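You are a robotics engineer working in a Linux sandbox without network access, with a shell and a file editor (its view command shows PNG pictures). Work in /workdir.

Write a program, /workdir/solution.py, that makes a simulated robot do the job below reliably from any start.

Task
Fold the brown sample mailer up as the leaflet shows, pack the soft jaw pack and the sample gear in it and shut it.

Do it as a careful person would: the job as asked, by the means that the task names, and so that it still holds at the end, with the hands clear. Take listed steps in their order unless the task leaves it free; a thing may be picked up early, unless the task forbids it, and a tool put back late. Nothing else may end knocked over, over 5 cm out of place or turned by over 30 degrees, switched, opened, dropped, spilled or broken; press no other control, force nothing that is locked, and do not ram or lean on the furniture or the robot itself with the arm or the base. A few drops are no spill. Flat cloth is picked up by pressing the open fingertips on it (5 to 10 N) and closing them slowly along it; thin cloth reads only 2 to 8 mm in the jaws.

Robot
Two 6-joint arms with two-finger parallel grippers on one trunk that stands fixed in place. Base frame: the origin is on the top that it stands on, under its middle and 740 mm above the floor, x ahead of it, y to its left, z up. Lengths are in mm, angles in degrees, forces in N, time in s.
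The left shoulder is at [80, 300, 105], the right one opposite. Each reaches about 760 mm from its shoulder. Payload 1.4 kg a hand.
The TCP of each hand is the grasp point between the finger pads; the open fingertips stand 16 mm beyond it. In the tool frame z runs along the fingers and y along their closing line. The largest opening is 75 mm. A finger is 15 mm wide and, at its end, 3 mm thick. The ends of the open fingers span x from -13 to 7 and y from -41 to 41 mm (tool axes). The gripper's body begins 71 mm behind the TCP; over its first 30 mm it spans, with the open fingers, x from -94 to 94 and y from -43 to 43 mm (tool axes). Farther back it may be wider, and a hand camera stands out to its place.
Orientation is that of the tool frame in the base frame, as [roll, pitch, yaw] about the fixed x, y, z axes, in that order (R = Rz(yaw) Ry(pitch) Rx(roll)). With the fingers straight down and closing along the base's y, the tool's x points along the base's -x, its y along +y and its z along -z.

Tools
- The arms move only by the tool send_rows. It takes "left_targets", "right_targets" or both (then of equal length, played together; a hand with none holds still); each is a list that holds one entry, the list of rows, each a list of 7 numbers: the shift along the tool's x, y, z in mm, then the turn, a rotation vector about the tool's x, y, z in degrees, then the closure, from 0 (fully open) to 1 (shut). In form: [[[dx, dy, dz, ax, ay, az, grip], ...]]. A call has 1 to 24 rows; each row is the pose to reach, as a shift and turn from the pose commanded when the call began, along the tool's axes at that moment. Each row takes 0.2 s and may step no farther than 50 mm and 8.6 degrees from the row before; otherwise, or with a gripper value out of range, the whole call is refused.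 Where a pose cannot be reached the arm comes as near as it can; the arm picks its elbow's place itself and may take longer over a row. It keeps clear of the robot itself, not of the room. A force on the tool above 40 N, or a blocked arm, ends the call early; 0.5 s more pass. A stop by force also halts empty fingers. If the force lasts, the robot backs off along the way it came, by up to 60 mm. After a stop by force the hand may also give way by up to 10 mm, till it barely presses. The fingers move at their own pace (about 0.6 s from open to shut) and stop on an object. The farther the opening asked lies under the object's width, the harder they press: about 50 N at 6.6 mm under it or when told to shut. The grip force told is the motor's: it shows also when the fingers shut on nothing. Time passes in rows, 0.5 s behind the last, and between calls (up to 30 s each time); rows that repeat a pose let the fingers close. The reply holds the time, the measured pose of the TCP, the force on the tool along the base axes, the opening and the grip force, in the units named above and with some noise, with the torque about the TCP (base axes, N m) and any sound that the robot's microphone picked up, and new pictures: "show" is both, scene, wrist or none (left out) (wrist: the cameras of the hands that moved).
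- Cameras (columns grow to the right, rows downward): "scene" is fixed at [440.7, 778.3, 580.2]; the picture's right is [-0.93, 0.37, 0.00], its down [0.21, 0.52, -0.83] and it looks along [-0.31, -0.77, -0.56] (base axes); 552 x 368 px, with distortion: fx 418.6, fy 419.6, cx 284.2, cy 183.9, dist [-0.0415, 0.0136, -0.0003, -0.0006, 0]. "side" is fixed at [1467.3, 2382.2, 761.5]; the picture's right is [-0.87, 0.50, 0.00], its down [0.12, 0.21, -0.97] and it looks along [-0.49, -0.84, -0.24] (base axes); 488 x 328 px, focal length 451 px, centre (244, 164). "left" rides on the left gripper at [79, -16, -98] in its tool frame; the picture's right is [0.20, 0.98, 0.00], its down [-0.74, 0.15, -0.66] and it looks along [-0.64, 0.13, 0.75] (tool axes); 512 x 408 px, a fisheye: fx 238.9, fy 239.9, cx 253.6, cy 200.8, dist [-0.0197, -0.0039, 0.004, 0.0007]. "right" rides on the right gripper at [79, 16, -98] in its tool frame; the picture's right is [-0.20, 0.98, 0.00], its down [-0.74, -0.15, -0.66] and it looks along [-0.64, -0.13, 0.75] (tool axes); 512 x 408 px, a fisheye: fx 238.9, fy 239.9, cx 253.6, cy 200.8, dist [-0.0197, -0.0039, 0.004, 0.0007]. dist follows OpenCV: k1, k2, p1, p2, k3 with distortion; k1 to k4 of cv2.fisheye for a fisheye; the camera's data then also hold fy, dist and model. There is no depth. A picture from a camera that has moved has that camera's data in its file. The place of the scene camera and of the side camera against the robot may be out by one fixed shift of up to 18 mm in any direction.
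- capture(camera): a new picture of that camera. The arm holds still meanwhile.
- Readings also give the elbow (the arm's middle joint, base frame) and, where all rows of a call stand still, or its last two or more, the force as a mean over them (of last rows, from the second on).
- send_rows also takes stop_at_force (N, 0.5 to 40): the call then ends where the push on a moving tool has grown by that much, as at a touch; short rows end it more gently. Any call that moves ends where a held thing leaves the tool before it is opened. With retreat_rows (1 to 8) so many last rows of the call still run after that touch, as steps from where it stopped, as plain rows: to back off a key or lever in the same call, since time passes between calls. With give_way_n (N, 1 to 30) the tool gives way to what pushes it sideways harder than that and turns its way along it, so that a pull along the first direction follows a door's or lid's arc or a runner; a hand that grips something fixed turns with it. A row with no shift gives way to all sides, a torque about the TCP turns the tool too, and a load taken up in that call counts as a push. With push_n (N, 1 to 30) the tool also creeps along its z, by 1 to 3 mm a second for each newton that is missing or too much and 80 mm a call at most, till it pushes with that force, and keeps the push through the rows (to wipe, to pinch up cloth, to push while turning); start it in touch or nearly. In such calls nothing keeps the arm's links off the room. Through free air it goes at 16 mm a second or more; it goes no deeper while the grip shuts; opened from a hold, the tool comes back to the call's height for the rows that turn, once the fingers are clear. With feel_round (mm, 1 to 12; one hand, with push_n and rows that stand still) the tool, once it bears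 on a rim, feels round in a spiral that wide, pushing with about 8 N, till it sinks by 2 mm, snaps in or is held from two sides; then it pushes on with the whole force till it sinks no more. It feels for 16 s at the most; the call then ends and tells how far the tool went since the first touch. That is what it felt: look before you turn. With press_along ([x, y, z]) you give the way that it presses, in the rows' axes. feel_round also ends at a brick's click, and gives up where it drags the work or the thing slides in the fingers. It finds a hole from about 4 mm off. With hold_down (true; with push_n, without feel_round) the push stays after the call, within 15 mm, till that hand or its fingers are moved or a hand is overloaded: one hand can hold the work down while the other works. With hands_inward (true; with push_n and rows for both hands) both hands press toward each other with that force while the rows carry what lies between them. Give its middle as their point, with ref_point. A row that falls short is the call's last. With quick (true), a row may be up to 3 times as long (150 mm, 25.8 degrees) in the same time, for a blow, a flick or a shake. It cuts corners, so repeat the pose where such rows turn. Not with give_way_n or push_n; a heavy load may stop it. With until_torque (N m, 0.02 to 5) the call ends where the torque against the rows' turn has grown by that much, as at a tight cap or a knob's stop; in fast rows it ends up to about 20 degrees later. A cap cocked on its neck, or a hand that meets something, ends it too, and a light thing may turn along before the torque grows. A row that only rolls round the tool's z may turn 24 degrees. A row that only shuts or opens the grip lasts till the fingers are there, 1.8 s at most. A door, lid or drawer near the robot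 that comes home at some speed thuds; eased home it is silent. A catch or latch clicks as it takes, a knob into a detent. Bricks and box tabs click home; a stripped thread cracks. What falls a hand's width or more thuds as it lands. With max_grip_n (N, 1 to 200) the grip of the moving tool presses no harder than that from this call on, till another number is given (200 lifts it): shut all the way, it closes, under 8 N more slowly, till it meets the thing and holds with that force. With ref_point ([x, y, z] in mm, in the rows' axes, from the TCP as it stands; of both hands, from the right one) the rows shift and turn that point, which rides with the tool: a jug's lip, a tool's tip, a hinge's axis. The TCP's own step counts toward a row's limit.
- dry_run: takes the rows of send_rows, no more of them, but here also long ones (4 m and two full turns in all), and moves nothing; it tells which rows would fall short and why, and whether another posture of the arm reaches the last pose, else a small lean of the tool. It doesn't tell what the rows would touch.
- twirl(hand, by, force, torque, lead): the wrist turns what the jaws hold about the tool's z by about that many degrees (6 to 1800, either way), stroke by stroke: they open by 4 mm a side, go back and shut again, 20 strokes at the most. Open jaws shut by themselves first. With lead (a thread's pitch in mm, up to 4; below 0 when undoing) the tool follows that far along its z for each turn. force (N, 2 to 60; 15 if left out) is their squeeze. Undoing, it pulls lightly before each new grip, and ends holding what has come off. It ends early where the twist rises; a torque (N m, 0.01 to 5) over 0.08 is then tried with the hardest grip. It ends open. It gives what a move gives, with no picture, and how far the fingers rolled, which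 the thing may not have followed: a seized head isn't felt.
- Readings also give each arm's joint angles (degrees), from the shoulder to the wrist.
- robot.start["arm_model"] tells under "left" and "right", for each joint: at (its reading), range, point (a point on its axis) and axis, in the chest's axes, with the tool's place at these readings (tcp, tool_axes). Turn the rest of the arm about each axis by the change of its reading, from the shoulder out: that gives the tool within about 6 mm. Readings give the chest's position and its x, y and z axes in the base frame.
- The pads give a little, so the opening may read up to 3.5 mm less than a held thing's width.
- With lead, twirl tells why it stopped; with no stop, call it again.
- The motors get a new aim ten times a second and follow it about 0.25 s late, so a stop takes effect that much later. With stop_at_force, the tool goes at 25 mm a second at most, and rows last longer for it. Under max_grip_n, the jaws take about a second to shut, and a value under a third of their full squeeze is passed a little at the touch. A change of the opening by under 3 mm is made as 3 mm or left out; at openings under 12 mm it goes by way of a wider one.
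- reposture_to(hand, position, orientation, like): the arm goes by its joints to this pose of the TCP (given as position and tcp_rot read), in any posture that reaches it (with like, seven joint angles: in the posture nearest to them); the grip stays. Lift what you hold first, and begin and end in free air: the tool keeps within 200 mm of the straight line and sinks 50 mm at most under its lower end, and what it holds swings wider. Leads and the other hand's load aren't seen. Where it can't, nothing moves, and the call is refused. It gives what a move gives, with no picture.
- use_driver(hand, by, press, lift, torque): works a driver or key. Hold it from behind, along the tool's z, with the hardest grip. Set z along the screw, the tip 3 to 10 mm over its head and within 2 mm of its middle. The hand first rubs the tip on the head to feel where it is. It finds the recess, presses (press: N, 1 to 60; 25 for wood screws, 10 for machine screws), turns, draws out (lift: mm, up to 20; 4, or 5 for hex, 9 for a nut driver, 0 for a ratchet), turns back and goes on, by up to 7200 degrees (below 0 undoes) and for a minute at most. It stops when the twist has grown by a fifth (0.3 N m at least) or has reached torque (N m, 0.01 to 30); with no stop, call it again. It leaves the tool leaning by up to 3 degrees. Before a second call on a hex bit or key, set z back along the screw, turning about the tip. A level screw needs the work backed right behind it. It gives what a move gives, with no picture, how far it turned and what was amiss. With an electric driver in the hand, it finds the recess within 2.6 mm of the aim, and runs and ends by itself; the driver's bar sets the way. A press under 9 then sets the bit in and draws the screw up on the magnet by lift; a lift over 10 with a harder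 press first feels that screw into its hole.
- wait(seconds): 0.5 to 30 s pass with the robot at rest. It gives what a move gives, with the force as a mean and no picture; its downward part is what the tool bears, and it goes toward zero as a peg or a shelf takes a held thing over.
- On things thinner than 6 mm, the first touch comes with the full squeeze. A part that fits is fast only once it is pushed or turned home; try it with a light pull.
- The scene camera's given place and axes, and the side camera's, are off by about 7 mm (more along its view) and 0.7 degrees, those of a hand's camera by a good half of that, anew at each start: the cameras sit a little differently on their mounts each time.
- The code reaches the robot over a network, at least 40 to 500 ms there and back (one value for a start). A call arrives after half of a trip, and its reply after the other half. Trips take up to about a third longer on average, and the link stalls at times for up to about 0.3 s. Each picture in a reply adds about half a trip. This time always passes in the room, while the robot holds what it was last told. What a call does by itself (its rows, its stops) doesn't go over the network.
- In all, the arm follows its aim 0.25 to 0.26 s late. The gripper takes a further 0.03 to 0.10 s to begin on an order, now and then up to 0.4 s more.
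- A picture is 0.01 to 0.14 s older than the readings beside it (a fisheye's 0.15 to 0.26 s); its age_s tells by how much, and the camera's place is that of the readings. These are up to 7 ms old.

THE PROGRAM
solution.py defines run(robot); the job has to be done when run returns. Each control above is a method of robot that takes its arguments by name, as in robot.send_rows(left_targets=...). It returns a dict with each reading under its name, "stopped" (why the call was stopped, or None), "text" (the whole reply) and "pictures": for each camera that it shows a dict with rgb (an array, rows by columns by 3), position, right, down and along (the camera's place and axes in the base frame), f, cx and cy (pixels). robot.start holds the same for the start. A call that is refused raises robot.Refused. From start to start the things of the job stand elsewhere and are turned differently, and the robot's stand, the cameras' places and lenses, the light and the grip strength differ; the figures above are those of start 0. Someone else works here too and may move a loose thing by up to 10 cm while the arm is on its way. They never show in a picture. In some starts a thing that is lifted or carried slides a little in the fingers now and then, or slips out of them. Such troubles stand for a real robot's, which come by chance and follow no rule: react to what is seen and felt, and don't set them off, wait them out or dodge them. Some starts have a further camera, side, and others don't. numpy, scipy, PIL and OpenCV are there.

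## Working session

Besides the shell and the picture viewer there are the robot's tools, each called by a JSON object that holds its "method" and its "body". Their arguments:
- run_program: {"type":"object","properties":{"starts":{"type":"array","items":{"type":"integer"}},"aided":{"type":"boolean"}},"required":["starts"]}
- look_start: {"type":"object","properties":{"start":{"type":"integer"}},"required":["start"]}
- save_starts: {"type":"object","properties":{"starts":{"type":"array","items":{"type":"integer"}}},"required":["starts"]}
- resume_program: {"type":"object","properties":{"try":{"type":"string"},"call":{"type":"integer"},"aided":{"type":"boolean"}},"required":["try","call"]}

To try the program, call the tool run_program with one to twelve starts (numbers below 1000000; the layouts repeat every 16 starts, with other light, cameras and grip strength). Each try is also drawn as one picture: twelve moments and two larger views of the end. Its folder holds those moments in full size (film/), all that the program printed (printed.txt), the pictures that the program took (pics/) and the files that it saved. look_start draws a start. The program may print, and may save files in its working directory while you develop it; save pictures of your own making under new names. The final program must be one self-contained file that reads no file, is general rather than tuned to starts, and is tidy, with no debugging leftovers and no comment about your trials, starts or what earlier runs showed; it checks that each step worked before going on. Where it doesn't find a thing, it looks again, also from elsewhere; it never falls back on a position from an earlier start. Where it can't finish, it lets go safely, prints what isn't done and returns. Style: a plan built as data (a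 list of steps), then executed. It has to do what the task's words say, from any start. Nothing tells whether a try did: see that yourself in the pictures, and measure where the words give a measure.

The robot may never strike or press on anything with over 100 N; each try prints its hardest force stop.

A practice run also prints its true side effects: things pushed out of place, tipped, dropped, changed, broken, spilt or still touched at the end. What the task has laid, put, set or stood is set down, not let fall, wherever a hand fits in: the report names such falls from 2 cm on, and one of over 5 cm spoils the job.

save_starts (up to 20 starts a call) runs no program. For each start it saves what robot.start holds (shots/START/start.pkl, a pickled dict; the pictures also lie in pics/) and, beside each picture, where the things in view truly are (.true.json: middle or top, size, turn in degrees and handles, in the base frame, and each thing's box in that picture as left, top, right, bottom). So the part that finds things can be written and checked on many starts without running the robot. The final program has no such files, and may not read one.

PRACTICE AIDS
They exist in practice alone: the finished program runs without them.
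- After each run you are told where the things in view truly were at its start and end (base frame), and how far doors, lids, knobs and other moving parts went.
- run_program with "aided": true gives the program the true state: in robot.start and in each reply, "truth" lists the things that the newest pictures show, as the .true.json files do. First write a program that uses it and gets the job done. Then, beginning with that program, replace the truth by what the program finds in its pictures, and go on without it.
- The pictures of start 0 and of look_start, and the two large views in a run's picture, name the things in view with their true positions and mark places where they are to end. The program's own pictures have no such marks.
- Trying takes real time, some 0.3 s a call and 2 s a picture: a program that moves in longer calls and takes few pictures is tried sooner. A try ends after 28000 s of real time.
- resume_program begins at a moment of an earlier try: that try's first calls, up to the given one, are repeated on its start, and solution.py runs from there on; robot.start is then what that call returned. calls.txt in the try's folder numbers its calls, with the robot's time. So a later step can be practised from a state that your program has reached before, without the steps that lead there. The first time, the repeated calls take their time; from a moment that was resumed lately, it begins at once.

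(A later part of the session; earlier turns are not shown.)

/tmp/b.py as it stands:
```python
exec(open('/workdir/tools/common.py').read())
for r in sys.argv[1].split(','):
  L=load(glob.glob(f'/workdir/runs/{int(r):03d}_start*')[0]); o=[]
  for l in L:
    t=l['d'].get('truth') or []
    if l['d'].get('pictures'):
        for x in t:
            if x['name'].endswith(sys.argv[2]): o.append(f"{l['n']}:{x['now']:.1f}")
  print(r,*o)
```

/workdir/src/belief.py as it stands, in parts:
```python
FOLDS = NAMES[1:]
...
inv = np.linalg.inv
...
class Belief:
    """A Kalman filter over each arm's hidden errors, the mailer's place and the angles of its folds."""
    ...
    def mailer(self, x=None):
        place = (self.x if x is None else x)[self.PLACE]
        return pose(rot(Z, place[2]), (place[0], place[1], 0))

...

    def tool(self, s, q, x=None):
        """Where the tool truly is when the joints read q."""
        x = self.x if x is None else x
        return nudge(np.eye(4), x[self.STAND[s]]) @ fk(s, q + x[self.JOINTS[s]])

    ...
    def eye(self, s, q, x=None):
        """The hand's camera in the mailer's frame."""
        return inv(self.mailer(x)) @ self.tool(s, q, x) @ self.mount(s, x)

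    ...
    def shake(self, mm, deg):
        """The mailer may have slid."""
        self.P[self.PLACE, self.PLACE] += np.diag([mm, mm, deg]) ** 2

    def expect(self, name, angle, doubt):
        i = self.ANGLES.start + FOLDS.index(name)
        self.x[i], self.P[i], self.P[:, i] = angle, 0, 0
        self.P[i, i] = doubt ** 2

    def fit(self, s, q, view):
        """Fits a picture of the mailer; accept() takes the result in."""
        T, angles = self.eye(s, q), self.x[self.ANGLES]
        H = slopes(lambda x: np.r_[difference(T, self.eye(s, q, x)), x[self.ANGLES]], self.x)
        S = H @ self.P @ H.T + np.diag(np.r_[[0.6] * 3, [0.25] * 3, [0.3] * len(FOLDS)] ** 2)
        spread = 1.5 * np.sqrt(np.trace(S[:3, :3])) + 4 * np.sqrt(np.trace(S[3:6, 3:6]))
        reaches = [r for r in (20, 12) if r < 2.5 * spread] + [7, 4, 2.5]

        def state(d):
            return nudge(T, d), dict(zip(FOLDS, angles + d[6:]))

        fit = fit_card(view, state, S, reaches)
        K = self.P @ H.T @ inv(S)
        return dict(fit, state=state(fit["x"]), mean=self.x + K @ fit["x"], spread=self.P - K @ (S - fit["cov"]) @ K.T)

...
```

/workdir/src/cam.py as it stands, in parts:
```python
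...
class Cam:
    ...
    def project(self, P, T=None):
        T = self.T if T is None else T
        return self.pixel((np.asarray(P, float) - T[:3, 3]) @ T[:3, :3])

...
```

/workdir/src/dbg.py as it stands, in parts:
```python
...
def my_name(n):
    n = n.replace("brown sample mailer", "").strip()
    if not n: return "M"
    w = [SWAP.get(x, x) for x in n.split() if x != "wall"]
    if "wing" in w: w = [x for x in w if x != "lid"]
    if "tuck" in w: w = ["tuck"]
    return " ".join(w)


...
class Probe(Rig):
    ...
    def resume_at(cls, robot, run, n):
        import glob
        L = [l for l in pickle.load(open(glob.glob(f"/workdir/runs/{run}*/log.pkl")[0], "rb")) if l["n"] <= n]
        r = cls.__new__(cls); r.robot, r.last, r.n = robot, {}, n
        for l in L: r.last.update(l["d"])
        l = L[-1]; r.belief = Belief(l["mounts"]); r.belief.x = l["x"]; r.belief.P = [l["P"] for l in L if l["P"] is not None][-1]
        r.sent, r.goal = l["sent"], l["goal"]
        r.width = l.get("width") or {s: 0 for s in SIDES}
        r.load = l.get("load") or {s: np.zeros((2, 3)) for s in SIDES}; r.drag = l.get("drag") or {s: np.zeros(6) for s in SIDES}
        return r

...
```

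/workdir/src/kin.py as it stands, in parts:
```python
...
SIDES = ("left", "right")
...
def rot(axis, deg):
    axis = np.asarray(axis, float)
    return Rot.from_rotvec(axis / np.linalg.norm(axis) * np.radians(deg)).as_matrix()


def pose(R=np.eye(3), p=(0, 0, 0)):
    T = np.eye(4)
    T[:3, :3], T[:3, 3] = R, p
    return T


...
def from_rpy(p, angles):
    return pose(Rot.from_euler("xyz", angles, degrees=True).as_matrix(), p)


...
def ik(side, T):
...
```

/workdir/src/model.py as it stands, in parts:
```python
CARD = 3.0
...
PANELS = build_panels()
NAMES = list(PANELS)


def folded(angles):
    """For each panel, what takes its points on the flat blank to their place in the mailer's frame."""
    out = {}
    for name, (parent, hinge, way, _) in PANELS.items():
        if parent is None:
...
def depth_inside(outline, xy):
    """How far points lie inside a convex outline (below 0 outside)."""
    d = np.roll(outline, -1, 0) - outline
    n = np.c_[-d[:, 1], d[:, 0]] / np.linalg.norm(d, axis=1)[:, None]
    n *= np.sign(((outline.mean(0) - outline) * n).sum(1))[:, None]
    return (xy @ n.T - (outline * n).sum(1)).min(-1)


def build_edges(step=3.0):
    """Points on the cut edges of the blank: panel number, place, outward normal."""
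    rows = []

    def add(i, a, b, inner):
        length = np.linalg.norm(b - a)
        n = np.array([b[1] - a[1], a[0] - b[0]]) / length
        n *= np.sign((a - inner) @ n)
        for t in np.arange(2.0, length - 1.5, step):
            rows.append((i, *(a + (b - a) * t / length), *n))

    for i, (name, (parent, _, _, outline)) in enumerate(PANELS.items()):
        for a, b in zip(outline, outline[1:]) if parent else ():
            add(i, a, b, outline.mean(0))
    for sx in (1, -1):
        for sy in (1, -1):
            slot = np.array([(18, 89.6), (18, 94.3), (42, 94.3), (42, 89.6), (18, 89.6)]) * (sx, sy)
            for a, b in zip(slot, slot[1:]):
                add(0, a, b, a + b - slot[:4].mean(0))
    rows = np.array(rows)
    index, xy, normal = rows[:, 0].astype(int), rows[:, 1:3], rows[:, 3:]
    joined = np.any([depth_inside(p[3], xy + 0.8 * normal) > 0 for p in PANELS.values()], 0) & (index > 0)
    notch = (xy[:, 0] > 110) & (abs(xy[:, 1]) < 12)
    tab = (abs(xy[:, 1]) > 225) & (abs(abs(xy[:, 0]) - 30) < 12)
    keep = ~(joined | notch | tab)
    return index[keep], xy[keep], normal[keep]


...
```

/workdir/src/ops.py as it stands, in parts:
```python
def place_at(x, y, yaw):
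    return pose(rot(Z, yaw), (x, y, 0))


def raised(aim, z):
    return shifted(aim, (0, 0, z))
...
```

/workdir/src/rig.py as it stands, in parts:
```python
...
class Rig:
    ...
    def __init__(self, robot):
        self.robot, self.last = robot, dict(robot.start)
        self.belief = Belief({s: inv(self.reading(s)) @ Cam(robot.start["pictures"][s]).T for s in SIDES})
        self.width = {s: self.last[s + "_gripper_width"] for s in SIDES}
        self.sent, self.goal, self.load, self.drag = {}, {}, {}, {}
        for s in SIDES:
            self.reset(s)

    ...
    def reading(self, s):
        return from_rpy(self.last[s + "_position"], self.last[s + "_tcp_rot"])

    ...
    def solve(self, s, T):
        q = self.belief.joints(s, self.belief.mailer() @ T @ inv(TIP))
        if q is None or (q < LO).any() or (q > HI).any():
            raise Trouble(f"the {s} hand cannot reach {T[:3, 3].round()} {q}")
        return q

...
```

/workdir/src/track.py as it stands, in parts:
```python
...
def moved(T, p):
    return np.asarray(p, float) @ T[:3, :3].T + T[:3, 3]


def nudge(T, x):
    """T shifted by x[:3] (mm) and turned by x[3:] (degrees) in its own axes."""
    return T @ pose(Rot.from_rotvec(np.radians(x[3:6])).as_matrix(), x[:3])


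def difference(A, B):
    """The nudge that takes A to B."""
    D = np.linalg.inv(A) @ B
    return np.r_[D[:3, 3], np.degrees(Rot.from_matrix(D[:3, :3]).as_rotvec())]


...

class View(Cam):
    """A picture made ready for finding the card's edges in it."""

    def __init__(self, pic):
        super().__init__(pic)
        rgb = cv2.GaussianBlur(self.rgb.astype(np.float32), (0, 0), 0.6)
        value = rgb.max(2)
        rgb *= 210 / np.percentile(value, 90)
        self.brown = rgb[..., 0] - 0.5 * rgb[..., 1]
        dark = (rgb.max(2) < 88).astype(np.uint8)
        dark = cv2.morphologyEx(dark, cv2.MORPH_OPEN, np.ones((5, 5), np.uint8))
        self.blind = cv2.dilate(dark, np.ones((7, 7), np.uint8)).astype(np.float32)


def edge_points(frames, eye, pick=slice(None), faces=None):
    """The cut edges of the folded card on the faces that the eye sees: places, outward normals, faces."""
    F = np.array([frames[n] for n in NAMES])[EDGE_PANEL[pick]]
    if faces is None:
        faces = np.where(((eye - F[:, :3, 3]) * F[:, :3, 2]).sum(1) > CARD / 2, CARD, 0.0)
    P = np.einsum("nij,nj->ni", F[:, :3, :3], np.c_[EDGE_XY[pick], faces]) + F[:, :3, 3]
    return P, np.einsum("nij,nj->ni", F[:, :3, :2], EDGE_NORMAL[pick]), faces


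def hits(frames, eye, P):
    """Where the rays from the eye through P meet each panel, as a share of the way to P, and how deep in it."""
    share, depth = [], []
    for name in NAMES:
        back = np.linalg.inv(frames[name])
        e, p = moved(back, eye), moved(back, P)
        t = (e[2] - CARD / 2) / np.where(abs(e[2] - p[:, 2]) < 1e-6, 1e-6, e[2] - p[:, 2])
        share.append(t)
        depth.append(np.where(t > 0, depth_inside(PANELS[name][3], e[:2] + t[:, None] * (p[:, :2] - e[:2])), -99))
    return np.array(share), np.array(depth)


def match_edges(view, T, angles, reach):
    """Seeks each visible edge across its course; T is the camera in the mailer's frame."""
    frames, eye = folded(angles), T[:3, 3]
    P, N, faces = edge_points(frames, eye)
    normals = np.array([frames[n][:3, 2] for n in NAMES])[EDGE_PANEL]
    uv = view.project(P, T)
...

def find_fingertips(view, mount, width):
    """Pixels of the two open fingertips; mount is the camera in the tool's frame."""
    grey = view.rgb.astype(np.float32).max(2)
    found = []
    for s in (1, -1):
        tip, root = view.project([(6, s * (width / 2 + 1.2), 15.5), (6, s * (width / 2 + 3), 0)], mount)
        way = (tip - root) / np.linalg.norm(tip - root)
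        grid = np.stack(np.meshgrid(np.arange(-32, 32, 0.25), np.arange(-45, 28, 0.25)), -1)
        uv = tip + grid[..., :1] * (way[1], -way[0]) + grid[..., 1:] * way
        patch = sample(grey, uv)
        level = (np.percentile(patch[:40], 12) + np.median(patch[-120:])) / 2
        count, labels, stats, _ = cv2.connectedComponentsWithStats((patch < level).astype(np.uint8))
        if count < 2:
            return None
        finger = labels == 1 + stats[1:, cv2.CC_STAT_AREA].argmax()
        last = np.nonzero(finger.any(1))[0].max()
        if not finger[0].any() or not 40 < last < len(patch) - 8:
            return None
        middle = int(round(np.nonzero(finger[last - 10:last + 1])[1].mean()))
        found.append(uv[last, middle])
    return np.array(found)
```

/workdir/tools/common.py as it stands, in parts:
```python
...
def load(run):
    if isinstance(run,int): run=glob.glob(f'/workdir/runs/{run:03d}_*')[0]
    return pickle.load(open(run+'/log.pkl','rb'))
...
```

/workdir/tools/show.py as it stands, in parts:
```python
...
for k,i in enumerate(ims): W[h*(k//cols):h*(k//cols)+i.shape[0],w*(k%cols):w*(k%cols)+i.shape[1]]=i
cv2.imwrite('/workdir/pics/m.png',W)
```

View /workdir/runs/057_start4/film.png

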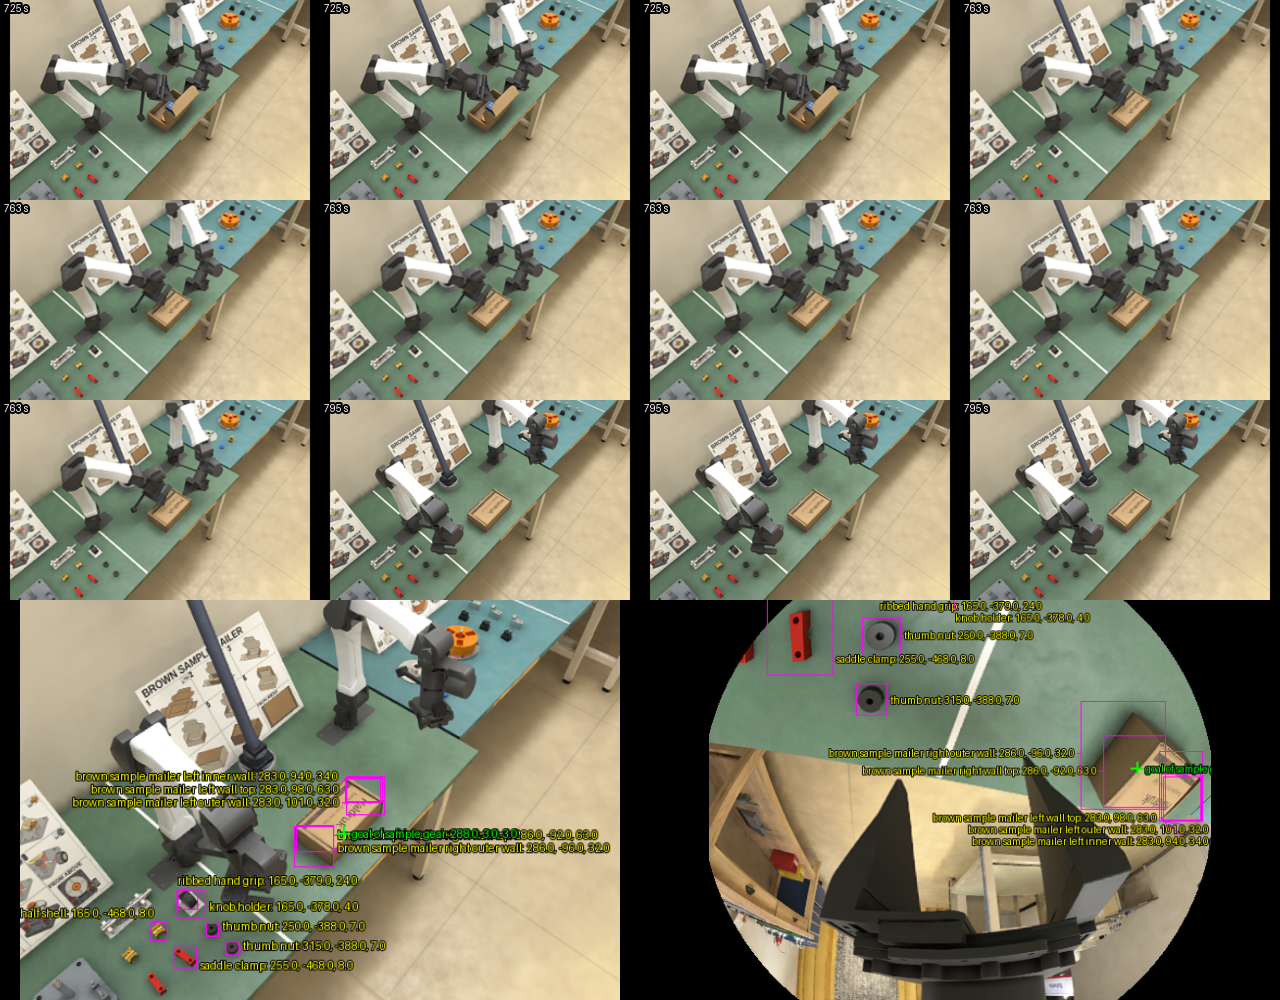

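```bash
cd /workdir; python3 /tmp/b.py 57 " lid"; python3 /tmp/b.py 57 "tuck flap"
cp -r src /workdir/src_v1
```

```text
57 348:8.5 350:38.5 352:42.6 354:46.8 356:54.0 358:65.7 360:68.3 362:71.2 364:88.3 366:91.3 368:91.3 371:91.3
57 348:60.9 350:60.4 352:62.4 354:87.3 356:104.5 358:108.5 360:108.6 362:102.9 364:91.3 366:88.3 368:88.3 371:88.3
```

```bash
cd /workdir; python3 - <<'E'
import json,glob
for n in range(16):
    T={}
    for f in glob.glob(f'shots/{n}/pics/*.true.json'):
        for t in json.load(open(f))['things']:
            if 'mailer' not in t['name']: T[(t['name'],tuple(t['centre'][:2]))]=t
    print(n,[(k[0][:6],*map(int,k[1]),int(t['yaw'])) for k,t in T.items() if 'pack' in k[0] or (abs(k[1][1])<420 and 'gear' not in k[0])], len(glob.glob(f'shots/{n}/pics/*.png')))
E
python3 tools/show.py 54 3 1 ov 290 308 312 330 333 2>&1 | tail -3; grep -n capture runs/054_start4/calls.txt | tail -42 | cut -c1-30 | tr '\n' ' '
```

```text
0 [('soft j', 246, 379, -64), ('thumb ', 315, -388, 90), ('thumb ', 250, -388, 90), ('ribbed', 165, -379, 90), ('knob h', 165, -378, 90)] 4
1 [('soft j', 177, 381, 63), ('thumb ', 315, -388, 90), ('thumb ', 250, -388, 90), ('ribbed', 165, -379, 90), ('knob h', 165, -378, 90)] 4
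2 [('soft j', 204, 385, 147), ('thumb ', 315, -388, 90), ('thumb ', 250, -388, 90), ('ribbed', 165, -379, 90), ('knob h', 165, -378, 90)] 4
3 [('soft j', 326, 276, 1)] 4
4 [('soft j', 228, 372, 27), ('thumb ', 315, -388, 90), ('thumb ', 250, -388, 90), ('ribbed', 165, -379, 90), ('knob h', 165, -378, 90)] 4
5 [('soft j', 283, 323, -151)] 4
6 [('soft j', 304, 332, -42)] 4
7 [('soft j', 275, 300, -173)] 4
8 [('soft j', 207, 379, 68), ('thumb ', 315, -388, 90), ('thumb ', 250, -388, 90), ('ribbed', 165, -379, 90), ('knob h', 165, -378, 90)] 4
9 [('soft j', 331, 374, -71), ('thumb ', 315, -388, 90), ('thumb ', 250, -388, 90), ('ribbed', 165, -379, 90), ('knob h', 165, -378, 90)] 4
10 [('soft j', 298, 379, -147), ('thumb ', 315, -388, 90), ('thumb ', 250, -388, 90), ('ribbed', 165, -379, 90), ('knob h', 165, -378, 90)] 4
11 [('soft j', 230, 321, -50)] 4
12 [('soft j', 238, 337, 59)] 4
13 [('soft j', 365, 340, 103)] 4
14 [('soft j', 253, 323, 149)] 4
15 [('soft j', 238, 380, 47), ('thumb ', 315, -388, 90), ('thumb ', 250, -388, 90), ('ribbed', 165, -379, 90), ('knob h', 165, -378, 90)] 4
261:261 563.0 s capture 264:264 570.1 s capture 267:267 575.8 s capture 270:270 580.1 s capture 272:272 583.9 s capture 275:275 589.6 s capture 278:278 596.3 s capture 281:281 601.5 s capture 284:284 605.8 s capture 286:286 609.8 s capture 289:289 617.1 s capture 292:292 622.1 s capture 295:295 627.7 s capture 297:297 630.6 s capture 299:299 632.9 s capture 301:301 635.2 s capture 304:304 642.8 s capture 306:306 646.2 s capture 308:308 650.1 s capture 311:311 657.6 s capture 314:314 662.3 s capture 317:317 668.0 s capture 319:319 670.8 s capture 321:321 673.2 s capture 323:323 675.5 s capture 326:326 683.2 s capture 328:328 686.8 s capture 330:330 690.2 s capture 333:333 697.0 s capture 339:339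 710.2 s capture 341:341 713.7 s capture 343:343 717.3 s capture 345:345 719.5 s capture 347:347 721.9 s capture 349:349 724.1 s capture 351:351 726.4 s capture 353:353 728.6 s capture 355:355 730.9 s capture 357:357 733.1 s capture 359:359 736.8 s capture 362:362 746.2 s capture 365:365 751.3 s capture 
```

```bash
cd /workdir; python3 tools/show.py 54 3 1 ov 289 306 308 311 330 333; cp pics/m.png pics/m1.png; python3 - <<'E'
import cv2,numpy as np,glob
ims=[cv2.resize(cv2.imread(f'shots/{n}/pics/000_scene.png'),(414,276),interpolation=cv2.INTER_AREA) for n in (1,3,5,7,9,11,12,13,15)]
cv2.imwrite('pics/m2.png',np.vstack([np.hstack(ims[i:i+3]) for i in (0,3,6)]))
import json
for n in (3,5,7,12,13):
    T={}
    for f in glob.glob(f'shots/{n}/pics/*.true.json'):
        for t in json.load(open(f))['things']:
            if 'mailer' not in t['name']: T[(t['name'],tuple(t['centre'][:2]))]=t
    print(n,[(k[0][:6],*map(int,k[1])) for k,t in T.items()][:8])
E
```

```text
3 [('soft j', 326, 276), ('sample', 291, -317), ('thumb ', 315, -488), ('thumb ', 250, -488), ('knurle', 210, 485), ('ribbed', 165, -479)]
5 [('soft j', 283, 323), ('sample', 297, -222), ('thumb ', 265, -438), ('thumb ', 200, -438), ('saddle', 205, -518)]
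7 [('soft j', 275, 300), ('sample', 257, -308), ('thumb ', 315, -488), ('thumb ', 250, -488), ('knurle', 210, 485)]
12 [('soft j', 238, 337), ('sample', 55, -159), ('thumb ', 265, -438), ('thumb ', 200, -438), ('saddle', 205, -518)]
13 [('soft j', 365, 340), ('sample', 93, -167), ('thumb ', 315, -438), ('thumb ', 250, -438), ('saddle', 255, -518)]
```

View /workdir/pics/m1.png

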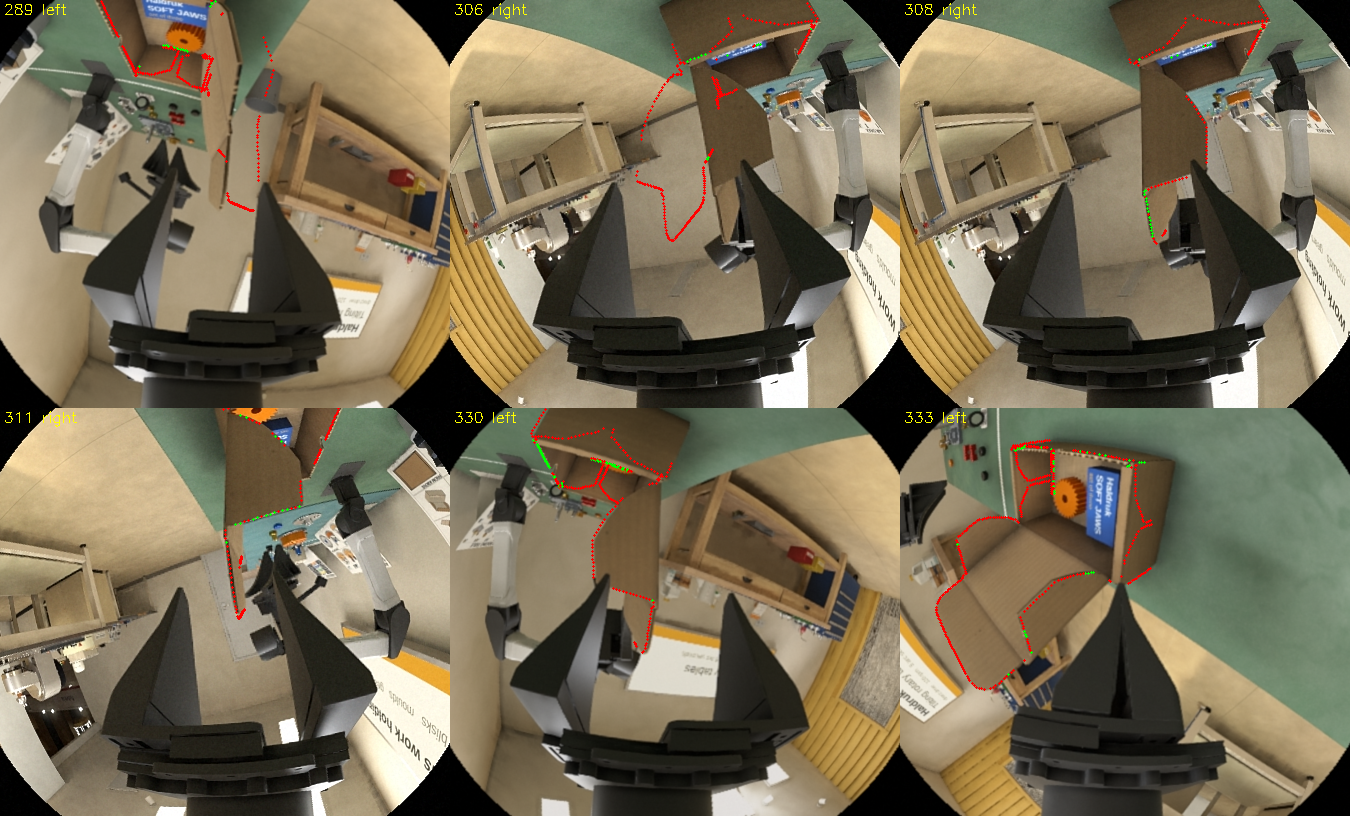

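View /workdir/pics/m2.png

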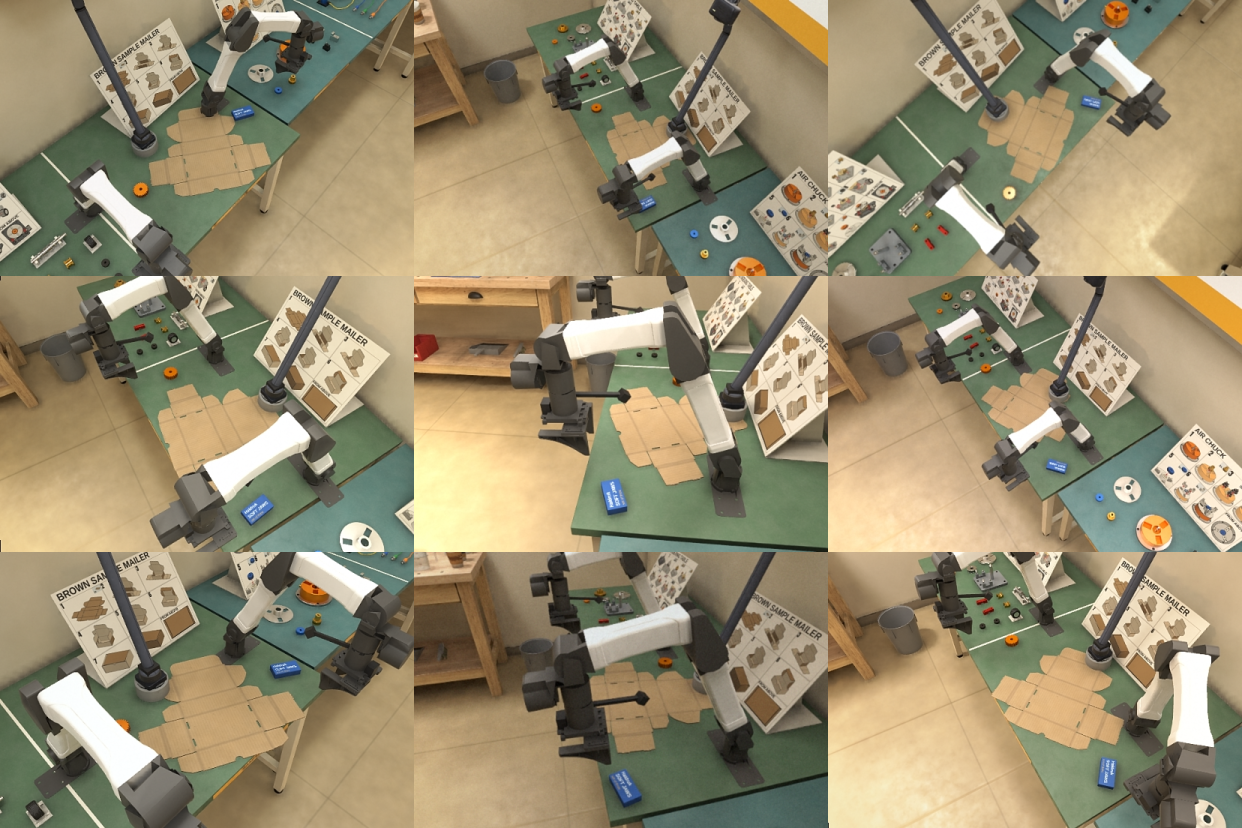

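```bash
cd /workdir; mkdir -p v2; cp src/kin.py src/cam.py src/belief.py src/touch.py v2/; python3 - <<'E'
s=open('src/model.py').read()
a=s.index("def build_edges")
s=s[:a]+'''def build_edges(step=4.0):
    """Points along the blank's edges and creases: their panel, the panel that the crease folds (0 for none), place, outward normal."""
    rows = []

    def add(panel, fold, a, b, inner):
        length = np.linalg.norm(b - a)
        n = np.array([b[1] - a[1], a[0] - b[0]]) / length
        n *= np.sign((a - inner) @ n)
        for t in np.arange(2.5, length - 2, step * (2 if fold else 1)):
            rows.append((panel, fold, *(a + (b - a) * t / length), *n))

    for i, (parent, _, _, outline) in list(enumerate(PANELS.values()))[1:]:
        for a, b in zip(outline, outline[1:]):
            add(i, 0, a, b, outline.mean(0))
        add(i, i, outline[-1], outline[0], outline.mean(0))
        add(NAMES.index(parent), i, outline[0], outline[-1], PANELS[parent][3].mean(0))
    for corner in ((1, 1), (1, -1), (-1, 1), (-1, -1)):
        slot = np.array([(18, 89.6), (18, 94.3), (42, 94.3), (42, 89.6), (18, 89.6)]) * corner
        for a, b in zip(slot, slot[1:]):
            add(0, 0, a, b, a + b - slot[:4].mean(0))
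    rows = np.array(rows)
    panel, fold, xy, normal = rows[:, 0].astype(int), rows[:, 1].astype(int), rows[:, 2:4], rows[:, 4:]
    joined = np.any([depth_inside(p[3], xy + 0.8 * normal) > 0 for p in PANELS.values()], 0) & (panel > 0)
    notch = (xy[:, 0] > 110) & (abs(xy[:, 1]) < 12)
    tab = (abs(xy[:, 1]) > 225) & (abs(abs(xy[:, 0]) - 30) < 12)
    keep = (fold > 0) | ~(joined | notch | tab)
    return panel[keep], fold[keep], np.c_[xy, 0 * fold][keep], np.c_[normal, 0 * fold][keep]


EDGE_PANEL, EDGE_FOLD, EDGE_PLACE, EDGE_NORMAL = build_edges()
'''
open('v2/model.py','w').write(s)
s=open('src/track.py').read()
a=s.index("class View"); b=s.index("def find_fingertips")
new='''SIL = 1


class View(Cam):
    """A picture made ready for finding the card's edges in it."""

    def __init__(self, pic):
        super().__init__(pic)
        rgb = cv2.GaussianBlur(self.rgb.astype(np.float32), (0, 0), 0.7)
        rgb *= 210 / np.percentile(rgb.max(2), 90)
        r, g, b = np.log(rgb + 15).transpose(2, 0, 1)
        self.tones = np.dstack([(r + g + b) / 3, 2.5 * (r - g), 1.5 * (g - b)])
        self.brown = np.clip((cv2.GaussianBlur(r - g, (0, 0), 1) - 0.02) / 0.1, 0, 1)
        dark = cv2.morphologyEx(((rgb.max(2) < 88) & (self.brown < 0.7)).astype(np.uint8), cv2.MORPH_OPEN, np.ones((5, 5), np.uint8))
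        self.blind = cv2.dilate(dark, np.ones((7, 7), np.uint8)).astype(np.float32)


def placed(frames, panel, P):
    F = np.array([frames[n] for n in NAMES])[panel]
    return np.einsum("nij,nj->ni", F[:, :3, :3], P) + F[:, :3, 3]


def visible_edges(angles, eye):
    """The edges that the eye sees: their numbers, their places on the flat blank, and whether other card lies behind them."""
    frames = folded(angles)
    eyes = np.array([moved(np.linalg.inv(frames[n]), eye) for n in NAMES])
    to_eye = eyes[EDGE_PANEL] - EDGE_PLACE
    bend = np.array([angles.get(n, 0) for n in NAMES])[EDGE_FOLD]
    face = np.where(to_eye[:, 2] > CARD / 2, 1, -1)
    face = np.where((EDGE_FOLD == 0) & ((to_eye * EDGE_NORMAL).sum(1) > 0) & (SIL > 0), -face, face)
    flat = EDGE_PLACE + CARD / 2 * ((1 + face)[:, None] * Z - (face * np.tan(np.radians(np.clip(bend, -120, 120)) / 2))[:, None] * EDGE_NORMAL)
    P, hidden, backed = placed(frames, EDGE_PANEL, flat), False, False
    for i, (name, e) in enumerate(zip(NAMES, eyes)):
        p = moved(np.linalg.inv(frames[name]), P)
        share = (e[2] - CARD / 2) / np.where(abs(e[2] - p[:, 2]) < 1e-6, 1e-6, e[2] - p[:, 2])
        depth = np.where((share > 0) & (EDGE_PANEL != i), depth_inside(PANELS[name][3], e[:2] + share[:, None] * (p[:, :2] - e[:2])), -99)
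        hidden |= (depth > np.where(abs(p[:, 2] - CARD / 2) < 2, 1, -1.5)) & (share < 1)
        backed |= (depth > 1) & (share > 1)
    seen = np.nonzero(~hidden & ((EDGE_FOLD == 0) | (abs(bend) > 30) & (abs(bend) < 120)))[0]
    return seen, flat[seen], backed[seen]


def match_edges(view, T, angles, reach):
    """Seeks each visible edge across its course; T is the camera in the mailer's frame."""
    frames = folded(angles)
    edge, flat, backed = visible_edges(angles, T[:3, 3])
    panel, N = EDGE_PANEL[edge], EDGE_NORMAL[edge]
    uv, along, out = (view.project(placed(frames, panel, flat + d), T) for d in (0, np.cross(N, Z), N))
    along = (along - uv) / np.maximum(np.linalg.norm(along - uv, axis=1, keepdims=True), 1e-6)
    n = along[:, ::-1] * (1, -1)
    out = ((out - uv) * n).sum(1)
    n *= np.where(out < 0, -1, 1)[:, None]
    steps = np.arange(-reach - 2, reach + 2.01, 0.5)
    line = uv[:, None] + n[:, None] * steps[:, None]
    tones = sum(remapped(view.tones, line + k * along[:, None]) for k in (-1.5, 0, 1.5)) / 3
    slope = np.linalg.norm(tones[:, :-4] - tones[:, 4:], axis=2)
    brown = remapped(view.brown, line)
    brown = np.pad(brown, ((0, 0), (2, 2)), "edge")
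    either = (EDGE_FOLD[edge] > 0) | (abs(out) < 0.15)
    slope *= np.where(either[:, None], np.maximum(brown[:, :-8], brown[:, 8:]), brown[:, :-8]) > 0.5
    slope[remapped(view.blind, line, 1)[:, 2:-2] > 0.01] = 0
    peak = np.where((slope[:, 1:-1] >= slope[:, :-2]) & (slope[:, 1:-1] >= slope[:, 2:]) & (slope[:, :-2] * slope[:, 2:] > 0), slope[:, 1:-1], 0)
    j = (np.minimum(peak, 0.2 + 0.2 * peak) * (1 - 0.4 * (steps[3:-3] / reach) ** 2)).argmax(1)
    a, b, c = (slope[np.arange(len(j)), j + k] for k in range(3))
    offset = steps[3:-3][j] + 0.25 * np.clip((a - c) / np.minimum(a - 2 * b + c, -1e-6), -2, 2)
    seen = remapped(view.blind, uv[:, None], 1)[:, 0] < 0.01
    found = seen & (peak.max(1) > THRESH)
    return dict(panel=panel, flat=flat, backed=backed, seen=seen, found=found, at=uv + n * offset[:, None], normal=n, offset=offset, uv=uv, strength=b)


THRESH = 0.07


def remapped(image, uv, outside=0.0):
    return cv2.remap(image, uv.astype(np.float32), None, cv2.INTER_LINEAR, borderValue=outside)


def fit_card(view, state, cov, reaches):
    """Fits what state(x) gives, the camera in the mailer's frame and the folds, to the picture's edges."""
    x, prior = np.zeros(len(cov)), np.linalg.inv(cov)
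    for reach in reaches:
        m = match_edges(view, *state(x), reach)
        ok = m["found"]

        def miss(x):
            T, angles = state(x)
            return ((view.project(placed(folded(angles), m["panel"][ok], m["flat"][ok]), T) - m["at"][ok]) * m["normal"][ok]).sum(1)

        soft, r = reach / 5, miss(x)
        J = np.array([(miss(x + 0.01 * e) - r) / 0.01 for e in np.eye(len(x))]).T
        for _ in range(5):
            w = np.minimum(m["strength"][ok] / 0.25, 1) / (1 + (r / soft) ** 2) / (3 * soft) ** 2
            H = J.T @ (J * w[:, None]) + prior
            x = x - np.linalg.solve(H, J.T @ (w * r) + prior @ x)
            r = miss(x)
    m = match_edges(view, *state(x), 3)
    good = m["found"] & (abs(m["offset"]) < 1.3)
    return dict(x=x, cov=np.linalg.inv(H), good=good, seen=m["seen"], score=good.sum() / max(m["seen"].sum(), 1), match=m)


'''
open('v2/track.py','w').write(s[:a]+new+s[b:])
E
cat > tools/c2.py <<'E'
import sys, pickle, json, glob, os, time
for f in ('kin','cam','model','track','belief'): exec(open(f'/workdir/v2/{f}.py').read())
np.set_printoptions(precision=1,suppress=True,linewidth=200)
def reading(d,s): return from_rpy(d[s+'_position'],d[s+'_tcp_rot'])
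SWAP={"left":"right","right":"left"}
def my_name(n):
    n=n.replace("brown sample mailer","").strip()
    if not n: return "M"
    w=[SWAP.get(x,x) for x in n.split() if x!="wall"]
    if "wing" in w: w=[x for x in w if x!="lid"]
    if "tuck" in w: w=["tuck"]
    return " ".join(w)
def frames_of(runs):
    """pictures of a chain of runs with the running truth"""
    T={}; last={}
    for r in runs:
        r,stop=r if isinstance(r,tuple) else (r,1e9)
        for l in pickle.load(open(glob.glob(f'/workdir/runs/{r:03d}_*')[0]+'/log.pkl','rb')):
            if l['n']>stop: break
            d=l['d']; last.update(d)
            if d.get('pictures'):
                t=d.get('truth') or []; t=t.get('things',t) if isinstance(t,dict) else t
                F={my_name(x['name']):x for x in t}; T.update(F)
                for s,p in d['pictures'].items():
                    if s in SIDES: yield dict(run=r,n=l['n'],s=s,pic=p,q=ik(s,reading(last,s)),l=l,angles={k:T[k]['now'] if k in T else 0 for k in FOLDS},fresh=F,place=np.array([*T['M']['centre'][:2],T['M']['yaw']-90]) if 'M' in T else None)
def overlay(view,m,good,sc=1):
    im=cv2.resize(view.rgb[...,::-1],None,fx=sc,fy=sc,interpolation=cv2.INTER_CUBIC)
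    for p,g,s in zip(m['uv'],good,m['seen']):
        if s: cv2.circle(im,tuple(int(round((v+.5)*sc-.5)) for v in p),1 if sc>1 else 0,(0,255,0) if g else (0,0,255),-1)
    return im
def montage(ims,cols,out='/workdir/pics/m.png'):
    h=max(i.shape[0] for i in ims);w=max(i.shape[1] for i in ims); W=np.zeros((h*((len(ims)+cols-1)//cols),w*cols,3),np.uint8)
    for k,i in enumerate(ims): W[h*(k//cols):h*(k//cols)+i.shape[0],w*(k%cols):w*(k%cols)+i.shape[1]]=i
    cv2.imwrite(out,W)
E
cat > /tmp/t1.py <<'E'
exec(open('/workdir/tools/c2.py').read())
D=list(frames_of([(21,47),(35,60),(45,81),(46,164),(49,210),50,(51,287),(54,331),(55,344),57]))
pickle.dump(D,open('/tmp/D.pkl','wb')); print(len(D))
E
python3 /tmp/t1.py
cat > /tmp/t2.py <<'E'
exec(open('/workdir/tools/c2.py').read())
D=pickle.load(open('/tmp/D.pkl','rb'))
for SIL in (0,1):
  R=[]
  for d in D[8:]:
    B=Belief(d['l']['mounts']); B.x=d['l']['x'].copy(); B.P=d['l']['P'].copy()
    p=d['place'].copy(); p[2]=B.x[38]+(p[2]-B.x[38]+90)%180-90; B.x[B.PLACE]=p; B.shake(2,1)
    for k,a in d['angles'].items(): B.expect(k,a,1.5 if k in d['fresh'] else 3)
    v=View(d['pic']); f=B.fit(d['s'],d['q'],v); e=f['mean']-B.x
    vis=[i for i,k in enumerate(FOLDS) if k in d['fresh'] and f['spread'][39+i,39+i]<1]
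    R.append((d['n'],f['score'],f['seen'].sum(),*e[36:39],np.abs(e[39:][vis]).max() if vis else 0))
  R=np.array(R); print(SIL,'score',np.percentile(R[:,1],[5,25,50,75])*100,'err',R[:,3:].mean(0),R[:,3:].std(0))
  print(*[f'{int(r[0])}:{r[1]*100:.0f}' for r in R])
E
time OMP_NUM_THREADS=1 python3 /tmp/t2.py
```

```text
115
0 score [69.4 77.2 82.8 87.6] err [ 2.4 -0.3 -0.   0.8] [1.4 1.1 0.4 0.5]
17:93 22:80 25:92 28:82 34:70 37:86 38:86 39:87 46:91 47:90 51:90 58:92 59:89 60:92 64:79 70:50 72:91 74:97 76:87 79:87 80:88 81:86 89:85 90:84 99:90 100:89 103:90 110:94 111:94 112:94 115:90 122:90 123:86 124:89 127:88 135:85 142:88 147:90 155:79 162:84 202:78 204:76 206:57 209:80 211:84 214:79 217:72 223:85 225:91 228:87 230:85 232:77 234:74 236:74 238:70 240:76 242:73 244:77 248:85 251:87 254:0 259:93 261:91 264:80 267:83 270:77 272:86 275:88 278:81 281:84 284:76 286:81 289:81 292:82 295:81 297:76 299:71 301:69 304:74 306:72 308:71 311:81 314:89 317:82 319:83 321:77 323:67 326:81 328:70 330:78 333:81 337:77 341:69 344:82 348:85 350:79 352:72 354:86 356:79 358:77 360:77 362:76 364:81 366:84 368:83 371:85 374:87
1 score [68.5 77.3 84.  87.2] err [ 2.4 -0.3  0.   0.8] [1.5 1.2 0.4 0.5]
17:89 22:87 25:88 28:77 34:72 37:87 38:87 39:87 46:91 47:91 51:97 58:90 59:93 60:95 64:81 70:48 72:88 74:97 76:87 79:83 80:84 81:83 89:85 90:85 99:86 100:84 103:85 110:90 111:89 112:89 115:88 122:87 123:85 124:85 127:87 135:89 142:90 147:93 155:84 162:85 202:72 204:71 206:50 209:83 211:83 214:77 217:68 223:89 225:93 228:94 230:86 232:78 234:72 236:75 238:68 240:79 242:73 244:79 248:85 251:84 254:0 259:93 261:93 264:75 267:79 270:71 272:83 275:89 278:86 281:80 284:79 286:76 289:91 292:85 295:83 297:70 299:73 301:74 304:71 306:73 308:76 311:85 314:90 317:84 319:86 321:76 323:69 326:81 328:83 330:79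 333:81 337:84 341:65 344:85 348:87 350:84 352:82 354:82 356:84 358:79 360:86 362:75 364:77 366:83 368:82 371:87 374:84
real	0m34.374s
user	0m33.907s
sys	0m0.382s
```

```bash
cd /workdir; python3 - <<'E'
s=open('v2/model.py').read()
s=s.replace('''NAMES = list(PANELS)
''','''NAMES = list(PANELS)


def borne_by(name):
    """The numbers of a panel and of all that hang on it."""
    return [NAMES.index(name)] + [i for n in NAMES if PANELS[n][0] == name for i in borne_by(n)]
''')
open('v2/model.py','w').write(s)
s=open('v2/track.py').read()
s=s.replace("SIL = 1\n\n\n","").replace(" & (SIL > 0)","").replace("THRESH = 0.07\n\n\n","").replace("THRESH","0.07")
s=s.replace('''def visible_edges(angles, eye):
    """The edges that the eye sees: their numbers, their places on the flat blank, and whether other card lies behind them."""''','''def visible_edges(angles, eye, panels):
    """The edges of these panels that the eye sees: their numbers, their places on the flat blank, and whether other card lies behind them."""''')
s=s.replace("seen = np.nonzero(~hidden & (","seen = np.nonzero(~hidden & np.isin(EDGE_PANEL, panels) & (")
s=s.replace("def match_edges(view, T, angles, reach):","def match_edges(view, T, angles, panels, reach):").replace("visible_edges(angles, T[:3, 3])","visible_edges(angles, T[:3, 3], panels)")
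s=s.replace("def fit_card(view, state, cov, reaches):","def fit_card(view, state, panels, cov, reaches):").replace("*state(x), reach)","*state(x), panels, reach)").replace("*state(x), 3)","*state(x), panels, 3)")
s=s.replace('''def remapped(image, uv, outside=0.0):
    return cv2.remap(image, uv.astype(np.float32), None, cv2.INTER_LINEAR, borderValue=outside)
''','''def remapped(image, uv, outside=0.0):
    if not len(uv):
        return np.zeros(uv.shape[:2] + image.shape[2:])
    return cv2.remap(image, uv.astype(np.float32), None, cv2.INTER_LINEAR, borderValue=outside)


def scan_fold(view, T, angles, name, doubt):
    """The angle of a fold that the picture bears out best, or None if it bears out none."""
    tries, merits = angles[name] + np.arange(-3 * doubt, 3 * doubt + 1, 2.0), []
    for angle in tries:
        m = match_edges(view, T, {**angles, name: angle}, borne_by(name), 2.5)
        support = m["found"] * np.minimum(m["strength"] / 0.2, 1) * np.exp(-(m["offset"] / 1.8) ** 2)
        merits.append((support - 0.25)[m["seen"] & (EDGE_FOLD[m["edge"]] != NAMES.index(name))].sum())
    merits = np.array(merits) - 0.3 * ((tries - angles[name]) / doubt) ** 2
    best = merits.argmax()
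    rival = merits[abs(tries - tries[best]) > 9].max()
    global LAST; LAST = (merits[best], rival)
    return tries[best] if merits[best] > max(3, 1.25 * rival) else None


def seek_card(views, angles, about, mm, deg):
    """The place of the mailer, within so many mm and degrees, where its outline parts brown from other colours best; views come with their true poses."""
    frames = folded(angles)
    for step in (18, 6):
        grid = np.stack(np.meshgrid(*[np.arange(-r, r + 1, d) for r, d in ((mm, step), (mm, step), (deg, step / 3))]), -1).reshape(-1, 3) + about
        turn, merit = np.exp(1j * np.radians(grid[:, 2:])), 0
        for view, T in views:
            edge, flat, backed = visible_edges(angles, moved(np.linalg.inv(place_at(*about)), T[:3, 3]), range(1, len(NAMES)))
            pick = np.nonzero(~backed)[0][::4]
            brown = view.brown - 0.5
            brown[view.blind > 0] = 0
            for side in (1, -1):
                P = placed(frames, EDGE_PANEL[edge[pick]], flat[pick] - side * 0.7 * step * EDGE_NORMAL[edge[pick]])
                xy = (P[:, 0] + 1j * P[:, 1]) * turn + grid[:, :1] + 1j * grid[:, 1:2]
                uv = view.project(np.dstack([xy.real, xy.imag, 0 * xy.real + P[:, 2]]), T)
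                merit = merit + side * remapped(brown, uv).sum(1)
        about, mm, deg = grid[merit.argmax()], step, step / 2
    return about
''')
s=s.replace("return dict(panel=panel,","return dict(edge=edge, panel=panel,")
s=s.replace('''def nudge(T, x):''','''def place_at(x, y, yaw):
    return pose(rot(Z, yaw), (x, y, 0))


def nudge(T, x):''')
open('v2/track.py','w').write(s)
s=open('v2/belief.py').read()
s=s.replace('''        fit = fit_card(view, state, S, reaches)''','''        panels = set(range(len(NAMES))).difference(*map(borne_by, self.unsure()))
        fit = fit_card(view, state, list(panels), S, reaches)''')
s=s.replace('''    def tool(self, s, q, x=None):''','''    def unsure(self):
        """The folds that have yet to be sought in a picture, with their doubts."""
        return {name: doubt for name, doubt in zip(FOLDS, np.sqrt(self.P.diagonal()[self.ANGLES])) if doubt > 5}

    def tool(self, s, q, x=None):''')
open('v2/belief.py','w').write(s)
E
cat > /tmp/t3.py <<'E'
exec(open('/workdir/tools/c2.py').read())
D=pickle.load(open('/tmp/D.pkl','rb')); rng=np.random.default_rng(0)
def bel(d):
    B=Belief(d['l']['mounts']); B.x=d['l']['x'].copy(); B.P=d['l']['P'].copy()
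    p=d['place'].copy(); p[2]=B.x[38]+(p[2]-B.x[38]+90)%180-90; p[0]+=2.4; B.x[B.PLACE]=p; B.shake(2,1)
    for k,a in d['angles'].items(): B.expect(k,a,1.5 if k in d['fresh'] else 3)
    return B
out=[]; t=time.time(); n=0
for d in D[8::3]:
    v=View(d['pic']); o=[]
    for name in FOLDS:
        if name in d['fresh'] and abs(d['angles'][name])>5 and 'top' not in name:
            B=bel(d); B.expect(name,d['angles'][name]+rng.uniform(-25,25),12); f=B.fit(d['s'],d['q'],v)
            a=scan_fold(v,*f['state'],name,12); n+=1
            if a is not None:
                e=a-d['angles'][name]; out.append(e)
                if abs(e)>3.5: o.append(f"{name}={d['angles'][name]:.0f}->{a:.0f} ({LAST[0]:.1f},{LAST[1]:.1f})")
    if o: print(d['n'],*o)
print(n,len(out),np.percentile(np.abs(out),[50,80,95]),(time.time()-t)/n)
o=[];t=time.time()
for d in D[8::2]:
    v=View(d['pic']); B=bel(d); p=B.x[B.PLACE].copy(); T=B.mailer()@B.eye(d['s'],d['q'])
    e=seek_card([(v,T)],B.angles(),p+rng.uniform(-1,1,3)*(80,80,20),126,30)-p
    o.append(f"{d['n']}:{np.hypot(*e[:2]):.0f}/{e[2]:.0f}")
print(*o,(time.time()-t)/len(o))
E
time OMP_NUM_THREADS=1 python3 /tmp/t3.py
```

```text
59 tuck=14->18 (20.7,-8.5)
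70 back=31->53 (4.0,0.4)
142 right back ear=-37->-12 (17.3,0.9)
206 right outer=90->85 (7.3,4.0) right front ear=90->74 (11.9,1.3) right back ear=90->69 (5.7,0.4)
225 left front ear=88->132 (4.4,0.4)
232 left outer=90->85 (19.3,4.7) left front ear=90->81 (3.8,0.0) left back ear=90->82 (4.6,0.0)
238 front=91->95 (17.7,13.5) left back ear=90->103 (4.1,1.4)
244 front=91->99 (6.9,1.1) left outer=90->94 (11.4,-1.5) left front ear=90->76 (3.4,0.0) left back ear=90->74 (3.8,-0.3) right outer=90->99 (6.7,2.4)
281 left front ear=90->66 (3.2,-0.1)
297 right inner=99->82 (9.6,7.7)
311 right inner=99->89 (7.0,2.7)
319 left inner=99->103 (22.4,10.3) left back ear=90->94 (8.0,0.3)
326 left outer=90->93 (33.9,19.4) left inner=99->103 (18.6,11.3)
344 right inner=99->104 (14.9,8.1) right front ear=90->95 (6.5,1.5) right back ear=90->53 (3.1,1.5) right wing=91->83 (8.6,5.9)
358 left outer=90->99 (8.6,6.3)
371 front=89->102 (21.5,14.7) tuck=88->99 (17.9,1.9)
227 142 [ 1.1  3.8 16.2] 0.33059045396712383
17:7/-0 25:4/-1 34:7/-2 38:7/-1 46:3/-0 51:7/-0 59:5/-0 64:20/4 72:104/2 76:120/10 80:80/39 89:141/-13 99:5/-0 103:13/3 111:69/-1 115:3/-0 123:7/-0 127:5/-1 142:5/0 155:6/1 202:9/-3 206:162/32 211:5/2 217:13/0 225:57/0 230:6/-0 234:18/2 238:42/14 242:63/23 248:8/-4 254:121/30 261:64/39 267:30/-38 272:4/-2 278:94/-3 284:16/8 289:37/17 295:118/-15 299:17/1 304:10/1 308:20/5 314:64/13 319:22/-2 323:56/-9 328:12/6 333:76/-48 341:53/-35 348:9/-3 352:1/1 356:163/-10 360:111/-6 364:42/-17 368:6/-2 374:1/2 0.07236897503888165
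real	1m19.527s
user	1m18.661s
sys	0m0.498s
```

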